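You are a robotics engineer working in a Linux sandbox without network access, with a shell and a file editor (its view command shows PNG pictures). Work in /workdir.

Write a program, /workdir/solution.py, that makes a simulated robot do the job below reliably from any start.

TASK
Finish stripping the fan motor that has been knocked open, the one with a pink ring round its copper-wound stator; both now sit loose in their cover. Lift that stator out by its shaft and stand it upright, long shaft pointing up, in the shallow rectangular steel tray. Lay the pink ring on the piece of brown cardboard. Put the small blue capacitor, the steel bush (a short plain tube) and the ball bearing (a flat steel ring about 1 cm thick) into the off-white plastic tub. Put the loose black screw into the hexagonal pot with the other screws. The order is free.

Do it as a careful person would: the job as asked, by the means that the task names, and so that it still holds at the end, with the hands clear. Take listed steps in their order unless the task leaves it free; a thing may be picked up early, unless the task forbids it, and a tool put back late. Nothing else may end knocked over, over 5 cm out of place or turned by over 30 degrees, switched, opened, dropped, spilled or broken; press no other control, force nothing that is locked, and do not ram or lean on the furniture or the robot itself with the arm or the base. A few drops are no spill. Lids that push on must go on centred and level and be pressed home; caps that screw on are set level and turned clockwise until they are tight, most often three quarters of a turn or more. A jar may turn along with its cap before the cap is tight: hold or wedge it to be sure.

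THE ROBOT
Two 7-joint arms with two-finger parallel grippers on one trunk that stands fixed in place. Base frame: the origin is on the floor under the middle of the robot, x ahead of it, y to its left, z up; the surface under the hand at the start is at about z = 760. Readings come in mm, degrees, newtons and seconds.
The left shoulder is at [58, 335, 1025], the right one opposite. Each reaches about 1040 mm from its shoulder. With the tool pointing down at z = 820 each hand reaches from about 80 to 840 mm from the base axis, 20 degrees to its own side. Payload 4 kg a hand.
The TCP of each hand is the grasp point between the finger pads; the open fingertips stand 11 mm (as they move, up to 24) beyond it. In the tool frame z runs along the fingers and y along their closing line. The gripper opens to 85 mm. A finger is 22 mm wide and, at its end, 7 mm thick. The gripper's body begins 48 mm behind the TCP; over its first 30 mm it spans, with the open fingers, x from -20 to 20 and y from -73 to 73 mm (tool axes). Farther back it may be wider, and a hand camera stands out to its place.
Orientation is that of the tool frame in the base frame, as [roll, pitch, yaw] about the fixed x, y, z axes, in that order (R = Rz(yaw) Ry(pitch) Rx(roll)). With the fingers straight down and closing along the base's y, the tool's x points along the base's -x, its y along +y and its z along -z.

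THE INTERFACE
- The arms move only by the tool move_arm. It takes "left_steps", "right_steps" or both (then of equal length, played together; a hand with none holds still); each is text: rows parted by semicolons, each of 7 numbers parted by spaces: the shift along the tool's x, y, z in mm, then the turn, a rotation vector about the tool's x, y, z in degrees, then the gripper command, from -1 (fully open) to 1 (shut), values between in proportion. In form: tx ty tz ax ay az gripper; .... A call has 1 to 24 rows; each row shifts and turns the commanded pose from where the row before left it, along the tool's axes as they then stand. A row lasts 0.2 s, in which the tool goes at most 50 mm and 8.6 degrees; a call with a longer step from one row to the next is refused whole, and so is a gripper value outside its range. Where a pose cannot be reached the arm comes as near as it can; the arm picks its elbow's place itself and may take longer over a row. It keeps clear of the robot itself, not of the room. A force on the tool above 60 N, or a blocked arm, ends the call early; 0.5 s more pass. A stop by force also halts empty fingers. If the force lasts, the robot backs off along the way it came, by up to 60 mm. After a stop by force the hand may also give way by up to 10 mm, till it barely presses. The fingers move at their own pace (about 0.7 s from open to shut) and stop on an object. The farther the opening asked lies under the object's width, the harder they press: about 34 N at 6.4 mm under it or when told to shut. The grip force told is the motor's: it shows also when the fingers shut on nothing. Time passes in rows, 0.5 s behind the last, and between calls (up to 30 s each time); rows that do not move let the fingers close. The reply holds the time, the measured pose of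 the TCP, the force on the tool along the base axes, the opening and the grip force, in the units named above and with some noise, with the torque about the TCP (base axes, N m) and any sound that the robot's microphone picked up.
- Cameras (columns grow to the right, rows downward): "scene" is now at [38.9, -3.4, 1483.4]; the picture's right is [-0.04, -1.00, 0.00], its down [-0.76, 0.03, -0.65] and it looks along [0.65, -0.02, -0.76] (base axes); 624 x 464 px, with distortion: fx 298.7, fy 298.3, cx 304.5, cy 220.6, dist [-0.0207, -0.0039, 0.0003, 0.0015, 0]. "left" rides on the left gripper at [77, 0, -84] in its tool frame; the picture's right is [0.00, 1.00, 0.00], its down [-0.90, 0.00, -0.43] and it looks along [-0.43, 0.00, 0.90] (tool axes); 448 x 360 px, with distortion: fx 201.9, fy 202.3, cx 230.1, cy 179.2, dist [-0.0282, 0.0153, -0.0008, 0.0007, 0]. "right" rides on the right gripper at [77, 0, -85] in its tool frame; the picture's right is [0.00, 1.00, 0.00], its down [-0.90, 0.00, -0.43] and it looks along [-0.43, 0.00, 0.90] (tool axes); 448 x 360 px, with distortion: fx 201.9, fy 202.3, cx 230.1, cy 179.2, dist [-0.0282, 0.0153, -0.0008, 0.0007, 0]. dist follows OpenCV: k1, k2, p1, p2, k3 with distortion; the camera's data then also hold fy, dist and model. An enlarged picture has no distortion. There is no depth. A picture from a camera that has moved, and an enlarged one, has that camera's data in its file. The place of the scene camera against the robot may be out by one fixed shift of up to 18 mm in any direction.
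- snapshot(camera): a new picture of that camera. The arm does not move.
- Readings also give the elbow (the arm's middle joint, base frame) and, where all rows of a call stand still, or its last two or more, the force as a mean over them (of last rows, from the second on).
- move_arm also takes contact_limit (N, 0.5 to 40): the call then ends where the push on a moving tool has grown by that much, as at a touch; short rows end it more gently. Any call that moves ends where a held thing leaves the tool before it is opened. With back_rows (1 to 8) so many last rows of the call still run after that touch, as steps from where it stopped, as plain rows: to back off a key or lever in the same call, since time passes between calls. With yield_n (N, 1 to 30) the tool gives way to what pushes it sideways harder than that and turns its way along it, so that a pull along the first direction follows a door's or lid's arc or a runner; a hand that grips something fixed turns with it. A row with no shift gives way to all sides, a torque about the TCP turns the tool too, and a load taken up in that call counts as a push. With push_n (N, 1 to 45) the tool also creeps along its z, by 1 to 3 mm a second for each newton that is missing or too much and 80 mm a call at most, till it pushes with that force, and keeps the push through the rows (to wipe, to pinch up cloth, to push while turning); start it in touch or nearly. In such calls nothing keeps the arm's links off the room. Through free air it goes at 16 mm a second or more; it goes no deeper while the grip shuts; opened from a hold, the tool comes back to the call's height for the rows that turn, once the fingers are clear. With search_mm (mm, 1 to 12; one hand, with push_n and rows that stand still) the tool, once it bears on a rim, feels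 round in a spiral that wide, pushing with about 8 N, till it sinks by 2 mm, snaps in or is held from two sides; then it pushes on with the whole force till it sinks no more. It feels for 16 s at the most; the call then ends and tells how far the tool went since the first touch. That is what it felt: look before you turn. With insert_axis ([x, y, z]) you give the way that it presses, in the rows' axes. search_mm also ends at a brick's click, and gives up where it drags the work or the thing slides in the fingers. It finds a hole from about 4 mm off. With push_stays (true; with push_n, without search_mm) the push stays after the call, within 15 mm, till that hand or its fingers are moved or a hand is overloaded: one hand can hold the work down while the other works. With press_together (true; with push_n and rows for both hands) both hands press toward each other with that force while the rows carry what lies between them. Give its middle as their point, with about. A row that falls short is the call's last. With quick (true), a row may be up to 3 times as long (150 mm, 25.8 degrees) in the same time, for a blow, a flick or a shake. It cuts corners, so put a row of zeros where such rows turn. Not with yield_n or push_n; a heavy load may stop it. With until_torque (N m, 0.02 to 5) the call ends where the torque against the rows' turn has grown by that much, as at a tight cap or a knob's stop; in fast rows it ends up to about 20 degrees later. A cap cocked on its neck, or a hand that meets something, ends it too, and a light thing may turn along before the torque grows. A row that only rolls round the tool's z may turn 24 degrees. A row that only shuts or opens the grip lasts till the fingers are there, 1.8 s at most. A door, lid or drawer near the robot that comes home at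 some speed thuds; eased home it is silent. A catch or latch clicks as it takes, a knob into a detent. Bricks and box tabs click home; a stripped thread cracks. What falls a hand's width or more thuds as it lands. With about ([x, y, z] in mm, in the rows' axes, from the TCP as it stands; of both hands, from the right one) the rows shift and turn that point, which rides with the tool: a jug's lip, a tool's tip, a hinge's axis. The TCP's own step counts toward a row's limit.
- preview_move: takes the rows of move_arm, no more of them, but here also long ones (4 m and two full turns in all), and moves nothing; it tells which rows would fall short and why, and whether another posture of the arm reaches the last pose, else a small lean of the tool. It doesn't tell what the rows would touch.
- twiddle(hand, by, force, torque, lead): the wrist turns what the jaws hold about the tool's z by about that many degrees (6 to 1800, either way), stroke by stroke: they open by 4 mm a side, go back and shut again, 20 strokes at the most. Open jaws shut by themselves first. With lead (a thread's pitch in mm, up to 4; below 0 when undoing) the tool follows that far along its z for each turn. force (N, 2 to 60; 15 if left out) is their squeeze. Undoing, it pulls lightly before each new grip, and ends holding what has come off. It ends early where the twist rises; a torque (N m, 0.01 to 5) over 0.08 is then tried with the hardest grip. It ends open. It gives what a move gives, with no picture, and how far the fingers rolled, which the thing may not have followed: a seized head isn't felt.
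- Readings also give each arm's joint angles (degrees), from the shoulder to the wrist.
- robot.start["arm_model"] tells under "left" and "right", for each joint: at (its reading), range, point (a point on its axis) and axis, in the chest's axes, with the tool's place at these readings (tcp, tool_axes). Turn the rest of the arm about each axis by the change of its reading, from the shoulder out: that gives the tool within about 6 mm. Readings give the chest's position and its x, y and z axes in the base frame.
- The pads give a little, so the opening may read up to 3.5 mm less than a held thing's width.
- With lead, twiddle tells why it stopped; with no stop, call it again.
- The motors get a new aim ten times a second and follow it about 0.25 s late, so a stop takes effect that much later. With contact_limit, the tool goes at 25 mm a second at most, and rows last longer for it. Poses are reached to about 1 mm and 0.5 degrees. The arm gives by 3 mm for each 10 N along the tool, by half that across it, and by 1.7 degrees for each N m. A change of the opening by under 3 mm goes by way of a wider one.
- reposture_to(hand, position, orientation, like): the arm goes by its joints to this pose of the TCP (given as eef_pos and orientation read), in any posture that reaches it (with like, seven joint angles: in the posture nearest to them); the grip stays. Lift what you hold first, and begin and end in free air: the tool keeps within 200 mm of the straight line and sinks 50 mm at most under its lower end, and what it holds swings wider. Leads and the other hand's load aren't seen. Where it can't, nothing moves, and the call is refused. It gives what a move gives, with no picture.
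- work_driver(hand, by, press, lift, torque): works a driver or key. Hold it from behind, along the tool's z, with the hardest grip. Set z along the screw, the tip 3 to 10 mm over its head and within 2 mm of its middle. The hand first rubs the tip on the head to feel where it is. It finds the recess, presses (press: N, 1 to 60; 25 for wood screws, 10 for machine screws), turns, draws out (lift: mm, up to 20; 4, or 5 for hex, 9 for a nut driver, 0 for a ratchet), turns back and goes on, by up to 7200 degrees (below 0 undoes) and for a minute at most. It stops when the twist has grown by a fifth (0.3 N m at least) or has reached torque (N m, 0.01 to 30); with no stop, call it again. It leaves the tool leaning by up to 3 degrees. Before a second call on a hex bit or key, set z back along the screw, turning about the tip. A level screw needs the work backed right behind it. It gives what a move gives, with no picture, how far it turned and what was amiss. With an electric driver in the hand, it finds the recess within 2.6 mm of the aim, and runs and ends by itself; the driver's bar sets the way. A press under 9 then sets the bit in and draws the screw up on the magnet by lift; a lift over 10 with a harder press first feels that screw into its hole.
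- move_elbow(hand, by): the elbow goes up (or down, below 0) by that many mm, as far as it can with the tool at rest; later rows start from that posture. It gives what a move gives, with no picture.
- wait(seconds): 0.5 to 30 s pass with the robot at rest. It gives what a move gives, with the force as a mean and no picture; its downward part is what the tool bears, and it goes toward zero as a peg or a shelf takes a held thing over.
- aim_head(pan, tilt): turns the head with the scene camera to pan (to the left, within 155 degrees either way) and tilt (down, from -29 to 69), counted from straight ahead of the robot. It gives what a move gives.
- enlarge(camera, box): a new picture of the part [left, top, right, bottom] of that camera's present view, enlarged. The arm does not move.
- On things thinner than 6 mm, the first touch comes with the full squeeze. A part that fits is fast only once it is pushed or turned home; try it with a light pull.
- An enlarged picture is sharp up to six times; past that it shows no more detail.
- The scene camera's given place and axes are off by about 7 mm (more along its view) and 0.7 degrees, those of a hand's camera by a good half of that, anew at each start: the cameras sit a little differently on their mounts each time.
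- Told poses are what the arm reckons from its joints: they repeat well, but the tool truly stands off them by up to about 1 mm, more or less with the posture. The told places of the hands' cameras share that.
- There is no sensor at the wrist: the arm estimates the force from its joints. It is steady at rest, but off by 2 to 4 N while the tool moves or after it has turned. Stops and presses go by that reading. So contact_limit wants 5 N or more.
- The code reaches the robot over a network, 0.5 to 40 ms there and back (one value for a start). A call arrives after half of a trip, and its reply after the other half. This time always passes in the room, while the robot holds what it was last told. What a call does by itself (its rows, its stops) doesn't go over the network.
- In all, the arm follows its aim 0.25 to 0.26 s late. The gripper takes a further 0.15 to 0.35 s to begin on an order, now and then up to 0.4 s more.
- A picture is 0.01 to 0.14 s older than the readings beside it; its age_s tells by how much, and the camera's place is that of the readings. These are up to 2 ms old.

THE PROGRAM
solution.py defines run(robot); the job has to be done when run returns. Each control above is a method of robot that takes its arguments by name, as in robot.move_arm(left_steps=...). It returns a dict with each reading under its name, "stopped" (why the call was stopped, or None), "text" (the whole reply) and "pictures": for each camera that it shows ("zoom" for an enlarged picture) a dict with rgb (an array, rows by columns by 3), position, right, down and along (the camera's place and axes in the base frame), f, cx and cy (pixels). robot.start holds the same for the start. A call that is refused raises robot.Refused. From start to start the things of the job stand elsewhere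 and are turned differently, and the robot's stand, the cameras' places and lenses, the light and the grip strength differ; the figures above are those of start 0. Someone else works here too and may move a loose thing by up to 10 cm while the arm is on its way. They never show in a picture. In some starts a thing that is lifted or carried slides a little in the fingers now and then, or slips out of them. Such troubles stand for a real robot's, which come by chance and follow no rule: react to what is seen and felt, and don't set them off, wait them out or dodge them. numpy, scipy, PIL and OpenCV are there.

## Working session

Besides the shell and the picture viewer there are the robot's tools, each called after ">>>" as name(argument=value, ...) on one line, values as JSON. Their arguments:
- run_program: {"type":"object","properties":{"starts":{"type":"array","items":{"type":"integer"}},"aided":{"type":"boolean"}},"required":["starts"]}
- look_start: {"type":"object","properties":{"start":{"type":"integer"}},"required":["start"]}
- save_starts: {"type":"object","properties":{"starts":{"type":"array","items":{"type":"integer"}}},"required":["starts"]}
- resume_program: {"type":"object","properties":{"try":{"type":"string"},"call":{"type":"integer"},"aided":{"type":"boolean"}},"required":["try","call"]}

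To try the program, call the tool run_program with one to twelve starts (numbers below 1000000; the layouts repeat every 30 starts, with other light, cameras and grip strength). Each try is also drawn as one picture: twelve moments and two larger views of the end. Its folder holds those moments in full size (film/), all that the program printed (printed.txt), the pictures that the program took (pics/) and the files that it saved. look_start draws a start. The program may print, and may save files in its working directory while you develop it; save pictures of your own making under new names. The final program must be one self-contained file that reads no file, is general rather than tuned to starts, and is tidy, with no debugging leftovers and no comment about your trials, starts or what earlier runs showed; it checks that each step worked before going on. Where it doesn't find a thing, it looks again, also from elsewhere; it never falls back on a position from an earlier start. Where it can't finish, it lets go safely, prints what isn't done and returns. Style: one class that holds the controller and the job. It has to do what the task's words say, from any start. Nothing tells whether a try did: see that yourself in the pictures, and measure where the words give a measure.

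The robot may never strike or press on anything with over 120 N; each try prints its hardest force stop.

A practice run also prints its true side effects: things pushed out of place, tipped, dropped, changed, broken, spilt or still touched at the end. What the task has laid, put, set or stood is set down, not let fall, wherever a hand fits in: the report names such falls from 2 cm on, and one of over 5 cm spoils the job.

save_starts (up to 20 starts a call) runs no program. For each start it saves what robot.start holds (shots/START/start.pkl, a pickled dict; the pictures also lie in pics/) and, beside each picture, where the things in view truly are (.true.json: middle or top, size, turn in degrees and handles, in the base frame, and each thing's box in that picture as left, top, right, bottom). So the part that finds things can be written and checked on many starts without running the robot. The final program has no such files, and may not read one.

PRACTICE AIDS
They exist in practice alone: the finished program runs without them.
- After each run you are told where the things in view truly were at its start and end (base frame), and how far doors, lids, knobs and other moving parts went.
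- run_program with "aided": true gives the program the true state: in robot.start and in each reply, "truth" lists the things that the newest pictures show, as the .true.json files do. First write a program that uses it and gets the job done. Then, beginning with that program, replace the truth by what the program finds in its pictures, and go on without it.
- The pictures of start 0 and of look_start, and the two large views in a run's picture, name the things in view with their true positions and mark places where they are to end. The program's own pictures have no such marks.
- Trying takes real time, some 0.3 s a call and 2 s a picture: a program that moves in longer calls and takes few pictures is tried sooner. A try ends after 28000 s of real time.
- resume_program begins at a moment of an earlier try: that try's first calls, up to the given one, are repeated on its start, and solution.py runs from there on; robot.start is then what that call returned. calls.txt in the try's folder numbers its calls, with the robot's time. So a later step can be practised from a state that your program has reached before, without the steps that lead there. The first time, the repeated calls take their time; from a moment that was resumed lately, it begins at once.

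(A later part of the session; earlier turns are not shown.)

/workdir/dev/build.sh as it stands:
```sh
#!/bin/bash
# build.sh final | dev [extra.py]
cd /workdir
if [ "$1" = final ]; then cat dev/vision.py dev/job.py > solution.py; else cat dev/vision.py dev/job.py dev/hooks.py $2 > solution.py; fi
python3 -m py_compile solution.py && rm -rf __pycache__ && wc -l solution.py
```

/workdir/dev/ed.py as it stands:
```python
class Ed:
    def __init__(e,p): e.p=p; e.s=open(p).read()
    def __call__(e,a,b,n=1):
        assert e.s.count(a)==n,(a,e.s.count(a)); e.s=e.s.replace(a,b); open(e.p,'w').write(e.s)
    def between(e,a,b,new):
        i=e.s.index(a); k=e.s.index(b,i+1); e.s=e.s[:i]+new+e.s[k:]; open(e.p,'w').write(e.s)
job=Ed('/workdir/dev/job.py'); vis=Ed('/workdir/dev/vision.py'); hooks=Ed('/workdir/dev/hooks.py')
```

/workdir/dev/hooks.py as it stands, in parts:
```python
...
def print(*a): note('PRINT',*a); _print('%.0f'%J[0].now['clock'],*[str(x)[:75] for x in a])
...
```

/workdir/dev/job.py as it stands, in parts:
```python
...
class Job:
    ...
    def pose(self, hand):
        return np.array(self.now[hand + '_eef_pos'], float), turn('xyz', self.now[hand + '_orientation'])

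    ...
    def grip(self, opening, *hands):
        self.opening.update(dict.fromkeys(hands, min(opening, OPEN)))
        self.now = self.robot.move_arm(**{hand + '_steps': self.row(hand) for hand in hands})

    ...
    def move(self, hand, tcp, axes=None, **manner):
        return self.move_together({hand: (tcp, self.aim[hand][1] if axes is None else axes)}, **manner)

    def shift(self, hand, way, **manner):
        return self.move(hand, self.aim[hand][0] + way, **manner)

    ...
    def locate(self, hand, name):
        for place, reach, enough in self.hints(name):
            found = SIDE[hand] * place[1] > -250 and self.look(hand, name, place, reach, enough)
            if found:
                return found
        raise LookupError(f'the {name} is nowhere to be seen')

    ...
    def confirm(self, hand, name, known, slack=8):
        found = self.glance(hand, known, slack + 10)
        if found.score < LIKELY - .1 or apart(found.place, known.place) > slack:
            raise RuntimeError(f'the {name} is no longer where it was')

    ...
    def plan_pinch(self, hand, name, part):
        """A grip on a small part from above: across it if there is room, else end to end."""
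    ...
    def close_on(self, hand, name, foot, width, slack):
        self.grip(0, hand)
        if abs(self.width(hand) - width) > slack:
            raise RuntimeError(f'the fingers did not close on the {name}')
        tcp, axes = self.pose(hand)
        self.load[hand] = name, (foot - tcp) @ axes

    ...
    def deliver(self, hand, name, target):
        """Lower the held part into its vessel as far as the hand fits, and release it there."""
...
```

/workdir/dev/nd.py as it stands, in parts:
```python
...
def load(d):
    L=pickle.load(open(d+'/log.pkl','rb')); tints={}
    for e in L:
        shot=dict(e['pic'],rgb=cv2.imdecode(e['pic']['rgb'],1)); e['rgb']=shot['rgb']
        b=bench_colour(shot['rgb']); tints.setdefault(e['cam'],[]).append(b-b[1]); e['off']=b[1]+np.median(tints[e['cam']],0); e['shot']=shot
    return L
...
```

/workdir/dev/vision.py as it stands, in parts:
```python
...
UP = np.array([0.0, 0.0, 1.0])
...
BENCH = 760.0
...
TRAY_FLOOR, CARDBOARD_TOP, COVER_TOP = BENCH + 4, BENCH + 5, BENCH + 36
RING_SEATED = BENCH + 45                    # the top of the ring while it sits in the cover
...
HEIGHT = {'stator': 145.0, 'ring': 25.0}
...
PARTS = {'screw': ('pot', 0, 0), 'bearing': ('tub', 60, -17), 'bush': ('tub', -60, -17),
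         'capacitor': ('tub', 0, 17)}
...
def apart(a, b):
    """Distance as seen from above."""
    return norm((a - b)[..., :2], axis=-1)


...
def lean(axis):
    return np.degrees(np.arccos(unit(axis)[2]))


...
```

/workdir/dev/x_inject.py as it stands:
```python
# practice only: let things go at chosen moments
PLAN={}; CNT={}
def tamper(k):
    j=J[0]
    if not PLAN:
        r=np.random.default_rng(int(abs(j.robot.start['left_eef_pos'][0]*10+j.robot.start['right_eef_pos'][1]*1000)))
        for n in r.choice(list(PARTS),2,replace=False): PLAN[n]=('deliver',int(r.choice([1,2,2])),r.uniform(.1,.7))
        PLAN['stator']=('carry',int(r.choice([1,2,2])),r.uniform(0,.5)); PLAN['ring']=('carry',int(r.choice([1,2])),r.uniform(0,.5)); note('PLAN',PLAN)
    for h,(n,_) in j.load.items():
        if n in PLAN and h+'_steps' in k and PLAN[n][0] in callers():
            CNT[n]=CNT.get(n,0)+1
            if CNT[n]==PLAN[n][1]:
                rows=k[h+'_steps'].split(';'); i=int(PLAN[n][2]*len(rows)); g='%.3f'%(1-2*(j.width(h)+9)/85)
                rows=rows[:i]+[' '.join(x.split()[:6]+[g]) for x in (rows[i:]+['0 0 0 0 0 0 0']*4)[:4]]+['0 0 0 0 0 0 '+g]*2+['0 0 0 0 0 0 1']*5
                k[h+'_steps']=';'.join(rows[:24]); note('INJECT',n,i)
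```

>>> run_program(starts=[7,32,10], aided=true)

```text
start 7: the program ran to its end; ended at 729 s after 430 calls; force stops 0; side effects: none; picture: runs/018_start7/film.png
truly, at the start (base frame, mm): burnt fan stator middle [450.0, -20.0, 837.0], turned -90.0 degrees; parts tray top [844.0, 402.0, 764.0], turned -141.0 degrees; old fan rotor ring middle [450.0, -20.0, 792.0], turned -90.0 degrees; cardboard piece middle [888.0, 105.0, 762.0], turned 106.0 degrees; old capacitor middle [750.0, 236.0, 770.0], turned -130.0 degrees; plastic tub middle [432.0, 295.0, 803.0], turned 14.0 degrees; steel bush middle [593.0, 275.0, 770.0], turned 10.0 degrees; ball bearing middle [469.0, 150.0, 765.0], turned -74.0 degrees; thick cover screw middle [469.0, -338.0, 765.0], turned -110.0 degrees; hexagonal pot middle [607.0, -15.0, 780.0], turned -84.0 degrees; rewound fan bottom cover middle [450.0, -20.0, 778.0], turned -90.0 degrees; slot insulating paper middle [600.0, 362.0, 760.0], its own corners [[555.0, 377.0, 760.0], [595.0, 314.0, 760.0], [646.0, 347.0, 760.0], [605.0, 410.0, 760.0]], 100% lying open; leather wallet middle [572.0, 462.0, 774.0], turned -104.0 degrees; long screwdriver middle [502.0, -162.0, 773.0], turned 41.0 degrees; long-nose pliers handle middle [493.0, -232.0, 764.0], turned to 24.0 degrees (shut 0.0, open 24.0); short screwdriver middle [625.0, -102.0, 770.0], turned 52.0 degrees
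truly, at the end (base frame, mm): burnt fan stator middle [451.0, -19.0, 837.0], turned -92.0 degrees; parts tray top [844.0, 402.0, 764.0], turned -141.0 degrees; old fan rotor ring middle [450.0, -20.0, 792.0], turned -90.0 degrees; cardboard piece middle [888.0, 105.0, 762.0], turned 106.0 degrees; old capacitor middle [767.0, 226.0, 770.0], turned -128.0 degrees; plastic tub middle [432.0, 295.0, 803.0], turned 14.0 degrees; steel bush middle [593.0, 275.0, 770.0], turned 9.0 degrees; ball bearing middle [469.0, 150.0, 765.0], turned -74.0 degrees; thick cover screw middle [474.0, -340.0, 765.0], turned -116.0 degrees; hexagonal pot middle [607.0, -15.0, 780.0], turned -84.0 degrees; rewound fan bottom cover middle [450.0, -20.0, 778.0], turned -90.0 degrees; thin screwdriver middle [629.0, 74.0, 766.0], turned 37.0 degrees; short screwdriver middle [625.0, -102.0, 770.0], turned 52.0 degrees; long screwdriver middle [502.0, -162.0, 773.0], turned 41.0 degrees; bunch of burnt copper wire middle [550.0, -443.0, 879.0], turned 179.0 degrees; long-nose pliers handle middle [493.0, -231.0, 764.0], turned to 24.0 degrees (shut 0.0, open 24.0)
truly, parts that move: long-nose pliers handle turns from 0 (shut) to 24 (open) degrees: 24 at the start, 24 to 24 on the way, 24 at the end; winder crank turns from 0 (shut) to 360 (open) degrees: 0 at the start, -0.1 to 0 on the way, -0.1 at the end; combination pliers handle turns from 0 (shut) to 32 (open) degrees: 0 at the start, 0 to 0 on the way, 0 at the end
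sc1 sc0 sc1 sc0 sc0 sc1 bu0 bu0 bu1 bu1 bu1 ca0 caX0 ca1 ca1 ca1 st1,1/4 st27,25/28 st1,0/0 st1,6/8 st1,0/0 st1,1/4
real 910

start 32: the program ran to its end; ended at 722 s after 419 calls; force stops 0; side effects: none; picture: runs/018_start32/film.png
truly, at the start (base frame, mm): burnt fan stator middle [450.0, 30.0, 837.0], turned -90.0 degrees; parts tray top [848.0, 443.0, 764.0], turned 157.0 degrees; old fan rotor ring middle [450.0, 30.0, 792.0], turned -90.0 degrees; cardboard piece middle [850.0, 150.0, 762.0], turned -98.0 degrees; old capacitor middle [595.0, 217.0, 770.0], turned -41.0 degrees; plastic tub middle [455.0, 292.0, 803.0], turned -101.0 degrees; steel bush middle [391.0, 440.0, 770.0], turned 92.0 degrees; ball bearing middle [670.0, 382.0, 765.0], turned -156.0 degrees; thick cover screw middle [469.0, -288.0, 765.0], turned -110.0 degrees; hexagonal pot middle [607.0, 35.0, 780.0], turned -84.0 degrees; rewound fan bottom cover middle [450.0, 30.0, 778.0], turned -90.0 degrees; long screwdriver middle [502.0, -112.0, 773.0], turned 41.0 degrees; slot insulating paper middle [600.0, 412.0, 760.0], its own corners [[554.0, 427.0, 760.0], [595.0, 364.0, 760.0], [646.0, 397.0, 760.0], [605.0, 460.0, 760.0]], 100% lying open; long-nose pliers handle middle [493.0, -182.0, 764.0], turned to 24.0 degrees (shut 0.0, open 24.0); leather wallet middle [572.0, 512.0, 774.0], turned -104.0 degrees; claw hammer middle [476.0, -237.0, 784.0], turned -162.0 degrees
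truly, at the end (base frame, mm): burnt fan stator middle [452.0, 31.0, 837.0], turned -89.0 degrees; parts tray top [848.0, 443.0, 764.0], turned 157.0 degrees; old fan rotor ring middle [451.0, 31.0, 792.0], turned -90.0 degrees; cardboard piece middle [850.0, 150.0, 762.0], turned -98.0 degrees; old capacitor middle [572.0, 319.0, 770.0], turned -39.0 degrees; plastic tub middle [455.0, 292.0, 803.0], turned -101.0 degrees; steel bush middle [391.0, 441.0, 770.0], turned 75.0 degrees; ball bearing middle [670.0, 382.0, 765.0], turned -156.0 degrees; thick cover screw middle [470.0, -287.0, 764.0], turned -108.0 degrees; hexagonal pot middle [607.0, 35.0, 780.0], turned -84.0 degrees; rewound fan bottom cover middle [451.0, 31.0, 778.0], turned -90.0 degrees; thin screwdriver middle [629.0, 124.0, 766.0], turned 37.0 degrees; short screwdriver middle [626.0, -52.0, 770.0], turned 52.0 degrees; long screwdriver middle [502.0, -112.0, 773.0], turned 41.0 degrees; long-nose pliers handle middle [493.0, -181.0, 764.0], turned to 24.0 degrees (shut 0.0, open 24.0); winding wire spool middle [486.0, -541.0, 787.0], turned -90.0 degrees
truly, parts that move: long-nose pliers handle turns from 0 (shut) to 24 (open) degrees: 24 at the start, 24 to 24 on the way, 24 at the end; winder crank turns from 0 (shut) to 360 (open) degrees: 0 at the start, 0 to 0 on the way, -0 at the end; combination pliers handle turns from 0 (shut) to 32 (open) degrees: 0 at the start, 0 to 0 on the way, 0 at the end
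sc0 sc1 sc1 sc1 sc0 sc1 bu0 bu0 bu1 buX0 bu1 ca1 caX1 ca1 caX2 ca0 st:load has left the  st:shaft has slid too st1,1/0 st1,10/12 st1,1/4 st0,1/0
real 864

start 10: the program ran to its end; ended at 760 s after 432 calls; force stops 0; side effects: none; picture: runs/018_start10/film.png
truly, at the start (base frame, mm): burnt fan stator middle [500.0, -70.0, 837.0], turned -90.0 degrees; parts tray top [844.0, 372.0, 764.0], turned -166.0 degrees; old fan rotor ring middle [500.0, -70.0, 792.0], turned -90.0 degrees; cardboard piece middle [948.0, 173.0, 762.0], turned -9.0 degrees; old capacitor middle [621.0, 249.0, 770.0], turned -164.0 degrees; plastic tub middle [498.0, 222.0, 803.0], turned 23.0 degrees; steel bush middle [474.0, 95.0, 770.0], turned -54.0 degrees; ball bearing middle [629.0, 117.0, 765.0], turned -59.0 degrees; thick cover screw middle [519.0, -388.0, 765.0], turned -110.0 degrees; hexagonal pot middle [657.0, -65.0, 780.0], turned -84.0 degrees; rewound fan bottom cover middle [500.0, -70.0, 778.0], turned -90.0 degrees; long screwdriver middle [552.0, -212.0, 773.0], turned 41.0 degrees; long-nose pliers handle middle [543.0, -282.0, 764.0], turned to 24.0 degrees (shut 0.0, open 24.0); short screwdriver middle [675.0, -152.0, 770.0], turned 52.0 degrees; claw hammer middle [526.0, -337.0, 784.0], turned -162.0 degrees; long-nose pliers middle [579.0, -288.0, 764.0], turned 68.0 degrees
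truly, at the end (base frame, mm): burnt fan stator middle [510.0, -70.0, 837.0], turned -92.0 degrees; parts tray top [844.0, 372.0, 764.0], turned -166.0 degrees; old fan rotor ring middle [510.0, -69.0, 792.0], turned -93.0 degrees; cardboard piece middle [948.0, 173.0, 762.0], turned -9.0 degrees; old capacitor middle [603.0, 347.0, 770.0], turned -157.0 degrees; plastic tub middle [498.0, 222.0, 803.0], turned 23.0 degrees; steel bush middle [483.0, 99.0, 770.0], turned -58.0 degrees; ball bearing middle [629.0, 117.0, 765.0], turned -59.0 degrees; thick cover screw middle [519.0, -385.0, 765.0], turned -108.0 degrees; hexagonal pot middle [657.0, -65.0, 780.0], turned -84.0 degrees; rewound fan bottom cover middle [509.0, -69.0, 778.0], turned -93.0 degrees; thin screwdriver middle [679.0, 24.0, 766.0], turned 37.0 degrees; long screwdriver middle [552.0, -212.0, 773.0], turned 41.0 degrees; short screwdriver middle [675.0, -152.0, 770.0], turned 52.0 degrees; bunch of burnt copper wire middle [597.0, -492.0, 879.0], turned 180.0 degrees; long-nose pliers handle middle [543.0, -281.0, 764.0], turned to 24.0 degrees (shut 0.0, open 24.0)
truly, parts that move: long-nose pliers handle turns from 0 (shut) to 24 (open) degrees: 24 at the start, 24 to 24 on the way, 24 at the end; winder crank turns from 0 (shut) to 360 (open) degrees: 0 at the start, 0 to 0 on the way, 0 at the end; combination pliers handle turns from 0 (shut) to 32 (open) degrees: 0 at the start, 0 to 0 on the way, 0 at the end
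sc2 sc3 sc2 sc0 sc0 sc1 bu1 bu1 bu1 bu1 bu1 ca2 ca1 ca1 caX1 caM st5,5/4 st1,5/4 st1,1/0 st1,1/0 st1,1/0 st1,1/4
real 930
```

```bash
cd /workdir; grep CHOOSE runs/018_start7/trace.txt | head -6 | cut -c1-100; grep -E 'MOVED cover' -B3 -A1 runs/018_start10/trace.txt | cut -c1-115 | head -14; grep -B4 'no longer' runs/018_start10/trace.txt | cut -c1-115; python3 - <<'EOF'
import json,glob
d=json.load(open(glob.glob('/workdir/shots/7/pics/*scene.true.json')[0]))
d=d if isinstance(d,list) else d.get('things',d)
seen={}
for f in glob.glob('/workdir/shots/*/pics/*.true.json'):
    d=json.load(open(f)); d=d if isinstance(d,list) else d.get('things',d)
    m=[t for t in d if t['name']=='hexagonal pot']
    if not m: continue
    for t in d:
        if 'centre' in t and any(k in t['name'] for k in('wind','bunch','hammer','counter')):
            r=tuple(round(a-b) for a,b in zip(t['centre'],[m[0]['centre'][0]-138,m[0]['centre'][1]-323,760])); seen[t['name'],r]=t.get('size')
for k,v in sorted(seen.items()): print(k,v)
EOF
```

```text
  80.7 CHOOSE_GRIP (array([ 470.3, -335.3,  784.9]), array([180. ,   0. ,  69.9]), 24) 0.2s
 107.6 CHOOSE_GRIP (array([ 473.5, -335.8,  784.9]), array([180. ,   0. ,  65.9]), 24) 0.2s
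 134.5 CHOOSE_GRIP (array([ 473.3, -335.9,  784.9]), array([180. ,   0. ,  67.3]), 24) 0.1s
 161.3 CHOOSE_GRIP (array([ 474.1, -336.1,  784.9]), array([180. ,   0. ,  68.6]), 24) 0.1s
 188.2 CHOOSE_GRIP (array([ 473.8, -337.6,  784.9]), array([180. ,   0. ,  67.6]), 24) 0.1s
 214.8 CHOOSE_GRIP (array([ 475.4, -336.5,  784.9]), array([180. ,   0. ,  65.9]), 24) 0.1s
 638.0     move_a carry/let_go l [501.3, -63.8, 902.6] F [-1.2, 1.4, -9.2] w 14.3 20.7 q [-17  61 -52 116  60 -22  
 639.1 MOVED stator [504. -70. 857.] [509. -67. 845.] tilt 11
 639.1 MOVED ring [501. -70. 792.] [513. -69. 792.] tilt 0
 639.1 MOVED cover [500. -70. 778.] [510. -69. 778.] tilt 0
 639.1     move_a let_go/grip l [501.1, -65.6, 904.7] F [-2.5, 0.7, -2.0] w 22.9 0.8 q [-17  61 -53 116  60 -22  12
('bunch of burnt copper wire', (77, -65, 119)) [36.0, 36.0, 17.0]
('bunch of burnt copper wire', (115, -65, 119)) [36.0, 36.0, 17.0]
('claw hammer', (7, 51, 24)) [254.0, 101.0, 27.0]
```

```bash
cd /workdir; python3 - <<'EOF'
exec(open('/workdir/dev/ed.py').read())
vis("CARRY = BENCH + 70                          # the underside of the stator or the ring on its way\n","CARRY = {'stator': BENCH + 90, 'ring': BENCH + 70}      # their undersides on the way\n")
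job("CARRY -","CARRY[name] -",2)
job("""        self.tried = [] ""","""        self.set_down = set()   # what was last put down on its goal rather than lost on the way
        self.tried = [] """)
job("""        del self.load['left']
        self.place[name] = target.place
""","""        del self.load['left']
        self.set_down.add(name)
        self.place[name] = target.place
""")
job("""        self.load[hand] = name, (foot - tcp) @ axes
""","""        self.load[hand] = name, (foot - tcp) @ axes
        self.set_down.discard(name)
""")
job("if along < 45 and across < 10 and lean(axis) < 3:","if 'stator' in self.set_down and along < 45 and across < 10 and lean(axis) < 3:")
job("""        if apart(top, cardboard.place) < 46 and top[2] < CARDBOARD_TOP + HEIGHT['ring'] + 6 and lean(axis) < 5:
            return True
        if abs(top[2] - RING_SEATED) < 5 and lean(axis) < 5 and apart""","""        foot, flat = top - HEIGHT['ring'] * axis, lean(axis) < 5
        if 'ring' in self.set_down and flat and apart(foot, cardboard.place) < 46 and foot[2] < CARDBOARD_TOP + 6:
            return True
        if flat and abs(top[2] - RING_SEATED) < 5 and apart""")
job("        foot, options = top - HEIGHT['ring'] * axis, []\n","        options = []\n")
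job("        if lean(axis) < 5:\n            self.confirm","        if flat:\n            self.confirm")
job("for lift in (0, 120))]","for lift in (0, 135))]")
job.between("    def pick(self","    def deliver(",'''    def reach_for(self, hand, name, tcp, speed=25):
        """Feel the way down to a pose; a touch is in order only at its very end."""
        if self.move(hand, tcp, speed=speed, feel=True):
            if self.pose(hand)[0][2] > tcp[2] + 3.5:
                raise RuntimeError(f'the hand met something on its way to the {name}')
            self.shift(hand, UP)

    def pick(self, hand, name):
        part = self.locate(hand, name)
        tcp, axes, opening = self.plan_pinch(hand, name, part)
        self.grip(opening, hand)
        self.move(hand, tcp + 135 * UP, axes)
        self.confirm(hand, name, part)
        self.reach_for(hand, name, tcp - 38 * axes[:, 2])
        self.confirm(hand, name, part, slack=14)
        self.reach_for(hand, name, tcp)
        self.close_on(hand, name, part.place, opening - 14, 6)

''')
job("""        if self.move('left', tcp, speed=25, feel=True):
            raise RuntimeError('the fingers met something beside the shaft')
""","""        self.reach_for('left', 'stator', tcp)
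""")
job("""        self.move('left', tcp + 30 * axis, axes)
        if self.move('left', tcp, speed=20, feel=True) and self.pose('left')[0][2] > tcp[2] + 4:
            raise RuntimeError('the fingers met something beside the ring')
""","""        self.reach_for('left', 'ring', tcp)
""")
job("def reach_for(self, hand, name, tcp, speed=25):","def reach_for(self, hand, name, tcp):")
job("self.move(hand, tcp, speed=speed, feel=True)","self.move(hand, tcp, speed=25, feel=True)")
x=Ed('/workdir/dev/x_inject.py')
x("int(r.choice([1,2,2])),r.uniform(0,.5)); PLAN['ring']=('carry',int(r.choice([1,2]))","int(r.choice([1,3,3])),r.uniform(0,.4)); PLAN['ring']=('carry',int(r.choice([1,3,3]))")
x("r.choice(list(PARTS),2,replace=False): PLAN[n]=('deliver',int(r.choice([1,2,2])),r.uniform(.1,.7))","r.choice(list(PARTS)[1:],2,replace=False): PLAN[n]=('deliver',int(r.choice([1,2,2])),r.uniform(.1,.7))")
x("r.uniform(0,.5)); note","r.uniform(0,.3)); note")
EOF
dev/build.sh dev dev/x_inject.py
```

```text
1117 solution.py
```

>>> run_program(starts=[15,31,33,40,43,47], aided=true)

```text
start 15: the program ran to its end; ended at 505 s after 275 calls; force stops 0; side effects: none; picture: runs/019_start15/film.png
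truly, at the start (base frame, mm): burnt fan stator middle [450.0, 30.0, 837.0], turned -90.0 degrees; parts tray top [882.0, 472.0, 764.0], turned 126.0 degrees; old fan rotor ring middle [450.0, 30.0, 792.0], turned -90.0 degrees; cardboard piece middle [884.0, 159.0, 762.0], turned 172.0 degrees; old capacitor middle [618.0, 325.0, 770.0], turned -21.0 degrees; plastic tub middle [469.0, 295.0, 803.0], turned -90.0 degrees; steel bush middle [466.0, 202.0, 770.0], turned 18.0 degrees; ball bearing middle [521.0, 169.0, 765.0], turned 177.0 degrees; thick cover screw middle [469.0, -288.0, 765.0], turned -110.0 degrees; hexagonal pot middle [607.0, 35.0, 780.0], turned -84.0 degrees; long screwdriver middle [502.0, -112.0, 773.0], turned 41.0 degrees; rewound fan bottom cover middle [450.0, 30.0, 778.0], turned -90.0 degrees; long-nose pliers handle middle [493.0, -182.0, 764.0], turned to 24.0 degrees (shut 0.0, open 24.0); claw hammer middle [476.0, -237.0, 784.0], turned -162.0 degrees; long-nose pliers middle [529.0, -188.0, 764.0], turned 68.0 degrees; bunch of burnt copper wire middle [546.0, -353.0, 879.0], turned 90.0 degrees
truly, at the end (base frame, mm): burnt fan stator middle [882.0, 471.0, 836.0], turned 18.0 degrees; parts tray top [882.0, 472.0, 764.0], turned 126.0 degrees; old fan rotor ring middle [888.0, 156.0, 777.0], turned 150.0 degrees; cardboard piece middle [884.0, 159.0, 762.0], turned 172.0 degrees; old capacitor middle [486.0, 307.0, 774.0], turned -47.0 degrees; plastic tub middle [464.0, 293.0, 803.0], turned -96.0 degrees; steel bush middle [457.0, 270.0, 780.0], turned -64.0 degrees; ball bearing middle [454.0, 294.0, 769.0], turned -107.0 degrees; hexagonal pot middle [610.0, 34.0, 780.0], turned -85.0 degrees; winding wire spool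 middle [486.0, -541.0, 787.0], turned -90.0 degrees; rewound fan stator middle [490.0, 670.0, 837.0], turned -90.0 degrees; bunch of burnt copper wire middle [546.0, -391.0, 879.0], turned 180.0 degrees; steel pin middle [422.0, -511.0, 762.0], turned 60.0 degrees; burnt fan bottom cover middle [490.0, 670.0, 778.0], turned -70.0 degrees; bunch of burnt copper wire middle [584.0, -391.0, 879.0], turned -90.0 degrees; bunch of burnt copper wire middle [546.0, -353.0, 879.0], turned 90.0 degrees
truly, parts that move: long-nose pliers handle turns from 0 (shut) to 24 (open) degrees: 24 at the start, 24 to 24 on the way, 24 at the end; combination pliers handle turns from 0 (shut) to 32 (open) degrees: 0 at the start, 0 to 0 on the way, 0 at the end; winder crank turns from 0 (shut) to 360 (open) degrees: 0 at the start, 0 to 0 on the way, 0 at the end
175 the load has left the fingers
203 the load has left the fingers
266 the shaft has slid too far through the fingers
422 the load has left the fingers
505 Done.
real 787

start 31: the program ran to its end; ended at 475 s after 271 calls; force stops 0; side effects: none; picture: runs/019_start31/film.png
truly, at the start (base frame, mm): burnt fan stator middle [450.0, -20.0, 837.0], turned -90.0 degrees; parts tray top [834.0, 434.0, 764.0], turned 102.0 degrees; old fan rotor ring middle [450.0, -20.0, 792.0], turned -90.0 degrees; cardboard piece middle [902.0, 105.0, 762.0], turned -12.0 degrees; old capacitor middle [663.0, 215.0, 770.0], turned 159.0 degrees; plastic tub middle [493.0, 316.0, 803.0], turned 82.0 degrees; steel bush middle [484.0, 176.0, 770.0], turned 161.0 degrees; ball bearing middle [687.0, 268.0, 765.0], turned -157.0 degrees; thick cover screw middle [469.0, -338.0, 765.0], turned -110.0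 degrees; hexagonal pot middle [607.0, -15.0, 780.0], turned -84.0 degrees; rewound fan bottom cover middle [450.0, -20.0, 778.0], turned -90.0 degrees; long screwdriver middle [502.0, -162.0, 773.0], turned 41.0 degrees; short screwdriver middle [625.0, -102.0, 770.0], turned 52.0 degrees; long-nose pliers handle middle [493.0, -232.0, 764.0], turned to 24.0 degrees (shut 0.0, open 24.0); claw hammer middle [476.0, -287.0, 784.0], turned -162.0 degrees; long-nose pliers middle [529.0, -238.0, 764.0], turned 68.0 degrees
truly, at the end (base frame, mm): burnt fan stator middle [834.0, 433.0, 836.0], turned 14.0 degrees; parts tray top [834.0, 434.0, 764.0], turned 102.0 degrees; old fan rotor ring middle [902.0, 105.0, 777.0], turned -84.0 degrees; cardboard piece middle [902.0, 105.0, 762.0], turned -12.0 degrees; old capacitor middle [518.0, 329.0, 774.0], turned -65.0 degrees; plastic tub middle [493.0, 316.0, 803.0], turned 82.0 degrees; steel bush middle [477.0, 331.0, 779.0], turned 142.0 degrees; ball bearing middle [484.0, 302.0, 780.0], turned 14.0 degrees; hexagonal pot middle [611.0, -16.0, 780.0], turned -85.0 degrees; bunch of burnt copper wire middle [546.0, -441.0, 879.0], turned 180.0 degrees; rewound fan stator middle [490.0, 620.0, 837.0], turned -90.0 degrees; bunch of burnt copper wire middle [546.0, -403.0, 879.0], turned 90.0 degrees; winding wire spool middle [486.0, -591.0, 787.0], turned -90.0 degrees; bunch of burnt copper wire middle [584.0, -441.0, 879.0], turned -90.0 degrees; winder crank middle [563.0, -424.0, 867.0], turned to 0.0 degrees (shut 0.0, open 360.0); burnt fan bottom cover middle [490.0, 620.0, 778.0], turned -70.0 degrees
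truly, parts that move: long-nose pliers handle turns from 0 (shut) to 24 (open) degrees: 24 at the start, 24 to 24 on the way, 24 at the end; winder crank turns from 0 (shut) to 360 (open) degrees: 0 at the start, 0 to 0 on the way, 0 at the end; combination pliers handle turns from 0 (shut) to 32 (open) degrees: 0 at the start, 0 to 0 on the way, 0 at the end
132 the load has left the fingers
228 the load has left the fingers
258 the shaft has slid too far through the fingers
411 the ring droops in the fingers
475 Done.
real 689

start 33: the program ran to its end; ended at 563 s after 324 calls; force stops 0; side effects: none; picture: runs/019_start33/film.png
truly, at the start (base frame, mm): burnt fan stator middle [450.0, 30.0, 837.0], turned -90.0 degrees; parts tray top [751.0, 467.0, 764.0], turned 94.0 degrees; old fan rotor ring middle [450.0, 30.0, 792.0], turned -90.0 degrees; cardboard piece middle [843.0, 170.0, 762.0], turned -9.0 degrees; old capacitor middle [591.0, 236.0, 770.0], turned -143.0 degrees; plastic tub middle [418.0, 301.0, 803.0], turned -91.0 degrees; steel bush middle [421.0, 196.0, 770.0], turned 80.0 degrees; ball bearing middle [669.0, 303.0, 765.0], turned 110.0 degrees; thick cover screw middle [469.0, -288.0, 765.0], turned -110.0 degrees; hexagonal pot middle [607.0, 35.0, 780.0], turned -84.0 degrees; long screwdriver middle [502.0, -112.0, 773.0], turned 41.0 degrees; long-nose pliers handle middle [493.0, -182.0, 764.0], turned to 24.0 degrees (shut 0.0, open 24.0); rewound fan bottom cover middle [450.0, 30.0, 778.0], turned -90.0 degrees; claw hammer middle [476.0, -237.0, 784.0], turned -162.0 degrees; bunch of burnt copper wire middle [546.0, -353.0, 879.0], turned 90.0 degrees; long-nose pliers middle [529.0, -188.0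, 764.0], turned 68.0 degrees
truly, at the end (base frame, mm): burnt fan stator middle [750.0, 465.0, 836.0], turned -49.0 degrees; parts tray top [751.0, 467.0, 764.0], turned 94.0 degrees; old fan rotor ring middle [848.0, 165.0, 777.0], turned 141.0 degrees; cardboard piece middle [843.0, 170.0, 762.0], turned -9.0 degrees; old capacitor middle [439.0, 297.0, 780.0], turned 174.0 degrees; plastic tub middle [419.0, 302.0, 803.0], turned -90.0 degrees; steel bush middle [412.0, 322.0, 779.0], turned -41.0 degrees; ball bearing middle [407.0, 289.0, 769.0], turned 123.0 degrees; hexagonal pot middle [613.0, 34.0, 780.0], turned -87.0 degrees; winding wire spool middle [486.0, -541.0, 787.0], turned -90.0 degrees; bunch of burnt copper wire middle [546.0, -391.0, 879.0], turned 180.0 degrees; rewound fan stator middle [490.0, 670.0, 837.0], turned -90.0 degrees; steel pin middle [422.0, -511.0, 762.0], turned 60.0 degrees; burnt fan bottom cover middle [490.0, 670.0, 778.0], turned -70.0 degrees; bunch of burnt copper wire middle [584.0, -391.0, 879.0], turned -90.0 degrees; bunch of burnt copper wire middle [546.0, -353.0, 879.0], turned 90.0 degrees
truly, parts that move: long-nose pliers handle turns from 0 (shut) to 24 (open) degrees: 24 at the start, 24 to 24 on the way, 24 at the end; combination pliers handle turns from 0 (shut) to 32 (open) degrees: 0 at the start, 0 to 0 on the way, 0 at the end; winder crank turns from 0 (shut) to 360 (open) degrees: 0 at the start, 0 to 0 on the way, 0 at the end
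140 the load has left the fingers
166 the load has left the fingers
224 the load has left the fingers
285 the load has left the fingers
358 the load has left the fingers
493 the load has left the fingers
563 Done.
real 767

start 40: the program ran to its end; ended at 690 s after 360 calls; force stops 0; side effects: none; picture: runs/019_start40/film.png
truly, at the start (base frame, mm): burnt fan stator middle [500.0, -70.0, 837.0], turned -90.0 degrees; parts tray top [844.0, 372.0, 764.0], turned -166.0 degrees; old fan rotor ring middle [500.0, -70.0, 792.0], turned -90.0 degrees; cardboard piece middle [948.0, 173.0, 762.0], turned -9.0 degrees; old capacitor middle [621.0, 249.0, 770.0], turned -164.0 degrees; plastic tub middle [498.0, 222.0, 803.0], turned 23.0 degrees; steel bush middle [474.0, 95.0, 770.0], turned -54.0 degrees; ball bearing middle [629.0, 117.0, 765.0], turned -59.0 degrees; thick cover screw middle [519.0, -388.0, 765.0], turned -110.0 degrees; hexagonal pot middle [657.0, -65.0, 780.0], turned -84.0 degrees; rewound fan bottom cover middle [500.0, -70.0, 778.0], turned -90.0 degrees; slot insulating paper middle [650.0, 312.0, 760.0], its own corners [[604.0, 327.0, 760.0], [645.0, 264.0, 760.0], [696.0, 297.0, 760.0], [655.0, 360.0, 760.0]], 100% lying open; long screwdriver middle [552.0, -212.0, 773.0], turned 41.0 degrees; leather wallet middle [622.0, 412.0, 774.0], turned -104.0 degrees; long-nose pliers handle middle [543.0, -282.0, 764.0], turned to 24.0 degrees (shut 0.0, open 24.0); short screwdriver middle [675.0, -152.0, 770.0], turned 52.0 degrees
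truly, at the end (base frame, mm): burnt fan stator middle [843.0, 372.0, 836.0], turned -32.0 degrees; parts tray top [846.0, 373.0, 764.0], turned -166.0 degrees; old fan rotor ring middle [945.0, 170.0, 777.0], turned -66.0 degrees; cardboard piece middle [948.0, 173.0, 762.0], turned -9.0 degrees; old capacitor middle [520.0, 218.0, 774.0], turned 156.0 degrees; plastic tub middle [500.0, 223.0, 803.0], turned 23.0 degrees; steel bush middle [498.0, 253.0, 779.0], turned 6.0 degrees; ball bearing middle [484.0, 208.0, 769.0], turned 15.0 degrees; hexagonal pot middle [657.0, -65.0, 780.0], turned -84.0 degrees; bunch of burnt copper wire middle [596.0, -491.0, 879.0], turned 180.0 degrees; bunch of burnt copper wire middle [596.0, -453.0, 879.0], turned 90.0 degrees; rewound fan stator middle [540.0, 570.0, 837.0], turned -90.0 degrees; winder crank middle [613.0, -474.0, 867.0], turned to 0.0 degrees (shut 0.0, open 360.0); bunch of burnt copper wire middle [634.0, -491.0, 879.0], turned -90.0 degrees; winding wire middle [469.0, -558.0, 761.0]; steel pin middle [472.0, -611.0, 762.0], turned 60.0 degrees
truly, parts that move: long-nose pliers handle turns from 0 (shut) to 24 (open) degrees: 24 at the start, 24 to 24 on the way, 24 at the end; winder crank turns from 0 (shut) to 360 (open) degrees: 0 at the start, 0 to 0 on the way, 0 at the end; combination pliers handle turns from 0 (shut) to 32 (open) degrees: 0 at the start, 0 to 0 on the way, 0 at the end
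171 the load has left the fingers
230 the load has left the fingers
298 the load has left the fingers
347 the shaft has slid too far through the fingers
531 the load has left the fingers
566 the load has left the fingers
602 the hand met something on its way to the ring
624 the hand met something on its way to the ring
690 Done.
real 1007

start 43: the program ran to its end; ended at 554 s after 318 calls; force stops 0; side effects: none; picture: runs/019_start43/film.png
truly, at the start (base frame, mm): burnt fan stator middle [500.0, -70.0, 837.0], turned -90.0 degrees; parts tray top [913.0, 341.0, 764.0], turned -72.0 degrees; old fan rotor ring middle [500.0, -70.0, 792.0], turned -90.0 degrees; cardboard piece middle [937.0, 33.0, 762.0], turned -164.0 degrees; old capacitor middle [512.0, 81.0, 770.0], turned -100.0 degrees; plastic tub middle [516.0, 243.0, 803.0], turned 98.0 degrees; steel bush middle [525.0, 142.0, 770.0], turned 144.0 degrees; ball bearing middle [631.0, 117.0, 765.0], turned -98.0 degrees; thick cover screw middle [519.0, -388.0, 765.0], turned -110.0 degrees; hexagonal pot middle [657.0, -65.0, 780.0], turned -84.0 degrees; rewound fan bottom cover middle [500.0, -70.0, 778.0], turned -90.0 degrees; long screwdriver middle [552.0, -212.0, 773.0], turned 41.0 degrees; slot insulating paper middle [650.0, 312.0, 760.0], its own corners [[605.0, 327.0, 760.0], [645.0, 264.0, 760.0], [696.0, 297.0, 760.0], [655.0, 360.0, 760.0]], 100% lying open
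truly, at the end (base frame, mm): burnt fan stator middle [916.0, 339.0, 836.0], turned -12.0 degrees; parts tray top [913.0, 341.0, 764.0], turned -72.0 degrees; old fan rotor ring middle [917.0, 41.0, 777.0], turned -74.0 degrees; cardboard piece middle [937.0, 33.0, 762.0], turned -164.0 degrees; old capacitor middle [545.0, 240.0, 774.0], turned -98.0 degrees; plastic tub middle [516.0, 243.0, 803.0], turned 98.0 degrees; steel bush middle [508.0, 266.0, 779.0], turned 120.0 degrees; ball bearing middle [506.0, 235.0, 769.0], turned 30.0 degrees; hexagonal pot middle [657.0, -65.0, 780.0], turned -84.0 degrees; bunch of burnt copper wire middle [596.0, -491.0, 879.0], turned 180.0 degrees; bunch of burnt copper wire middle [596.0, -453.0, 879.0], turned 90.0 degrees; rewound fan stator middle [540.0, 570.0, 837.0], turned -90.0 degrees; winder crank middle [613.0, -474.0, 867.0], turned to 0.0 degrees (shut 0.0, open 360.0); bunch of burnt copper wire middle [634.0, -491.0, 879.0], turned -90.0 degrees; winding wire middle [469.0, -558.0, 761.0]; steel pin middle [472.0, -611.0, 762.0], turned 60.0 degrees
truly, parts that move: winder crank turns from 0 (shut) to 360 (open) degrees: 0 at the start, 0 to 0 on the way, 0 at the end; long-nose pliers handle turns from 0 (shut) to 24 (open) degrees: 24 at the start, 24 to 24 on the way, 24 at the end; combination pliers handle turns from 0 (shut) to 32 (open) degrees: 0 at the start, 0 to 0 on the way, 0 at the end
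140 the load has left the fingers
232 the load has left the fingers
302 the load has left the fingers
447 the ring droops in the fingers
476 the ring droops in the fingers
554 Done.
real 904

start 47: the program ran to its end; ended at 515 s after 288 calls; force stops 0; side effects: none; picture: runs/019_start47/film.png
truly, at the start (base frame, mm): burnt fan stator middle [500.0, -70.0, 837.0], turned -90.0 degrees; parts tray top [930.0, 297.0, 764.0], turned -157.0 degrees; old fan rotor ring middle [500.0, -70.0, 792.0], turned -90.0 degrees; cardboard piece middle [922.0, 72.0, 762.0], turned 10.0 degrees; old capacitor middle [641.0, 223.0, 770.0], turned 109.0 degrees; plastic tub middle [510.0, 252.0, 803.0], turned 160.0 degrees; steel bush middle [631.0, 167.0, 770.0], turned 88.0 degrees; ball bearing middle [607.0, 116.0, 765.0], turned 96.0 degrees; thick cover screw middle [519.0, -388.0, 765.0], turned -110.0 degrees; hexagonal pot middle [657.0, -65.0, 780.0], turned -84.0 degrees; rewound fan bottom cover middle [500.0, -70.0, 778.0], turned -90.0 degrees; long screwdriver middle [552.0, -212.0, 773.0], turned 41.0 degrees; long-nose pliers handle middle [543.0, -282.0, 764.0], turned to 24.0 degrees (shut 0.0, open 24.0); short screwdriver middle [675.0, -152.0, 770.0], turned 52.0 degrees; claw hammer middle [526.0, -337.0, 784.0], turned -162.0 degrees; long-nose pliers middle [579.0, -288.0, 764.0], turned 68.0 degrees
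truly, at the end (base frame, mm): burnt fan stator middle [920.0, 289.0, 836.0], turned 14.0 degrees; parts tray top [930.0, 297.0, 764.0], turned -157.0 degrees; old fan rotor ring middle [916.0, 73.0, 777.0], turned -66.0 degrees; cardboard piece middle [922.0, 72.0, 762.0], turned 10.0 degrees; old capacitor middle [527.0, 254.0, 799.0], turned 170.0 degrees; plastic tub middle [510.0, 253.0, 803.0], turned 160.0 degrees; steel bush middle [527.0, 246.0, 780.0], turned 59.0 degrees; ball bearing middle [502.0, 231.0, 769.0], turned 14.0 degrees; hexagonal pot middle [657.0, -65.0, 780.0], turned -84.0 degrees; bunch of burnt copper wire middle [596.0, -491.0, 879.0], turned 180.0 degrees; bunch of burnt copper wire middle [596.0, -453.0, 879.0], turned 90.0 degrees; rewound fan stator middle [540.0, 570.0, 837.0], turned -90.0 degrees; winder crank middle [613.0, -474.0, 867.0], turned to 0.0 degrees (shut 0.0, open 360.0); bunch of burnt copper wire middle [634.0, -491.0, 879.0], turned -90.0 degrees; winding wire middle [469.0, -558.0, 761.0]; steel pin middle [472.0, -611.0, 762.0], turned 60.0 degrees
truly, parts that move: long-nose pliers handle turns from 0 (shut) to 24 (open) degrees: 24 at the start, 24 to 24 on the way, 24 at the end; winder crank turns from 0 (shut) to 360 (open) degrees: 0 at the start, 0 to 0 on the way, 0 at the end; combination pliers handle turns from 0 (shut) to 32 (open) degrees: 0 at the start, 0 to 0 on the way, 0 at the end
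92 the screw is no longer where it was
163 the load has left the fingers
227 the load has left the fingers
290 the shaft has slid too far through the fingers
441 the load has left the fingers
515 Done.
real 800
```

```bash
cd /workdir; ls; ls dev; cat dev/build.sh; wc dev/vision.py dev/job.py; ls -d */ | head -50
```

```text
dev
pics
runs
shots
solution.py
start0
tmp
aided.py
base.py
build.sh
data.py
ed.py
ev_cont.py
ev_decoy.py
ev_hand.py
ev_scene.py
hooks.py
job.py
kin.py
mont.py
nd.py
p0.py
pv.py
st_ring.py
st_slip.py
t1.py
t2.py
tab.py
terms.py
vision.py
x_inject.py
x_lift.py
x_ring.py
#!/bin/bash
# build.sh final | dev [extra.py]
cd /workdir
if [ "$1" = final ]; then cat dev/vision.py dev/job.py > solution.py; else cat dev/vision.py dev/job.py dev/hooks.py $2 > solution.py; fi
python3 -m py_compile solution.py && rm -rf __pycache__ && wc -l solution.py
  401  2408 18111 dev/vision.py
  629  3871 33319 dev/job.py
 1030  6279 51430 total
dev/
pics/
runs/
shots/
start0/
tmp/
```

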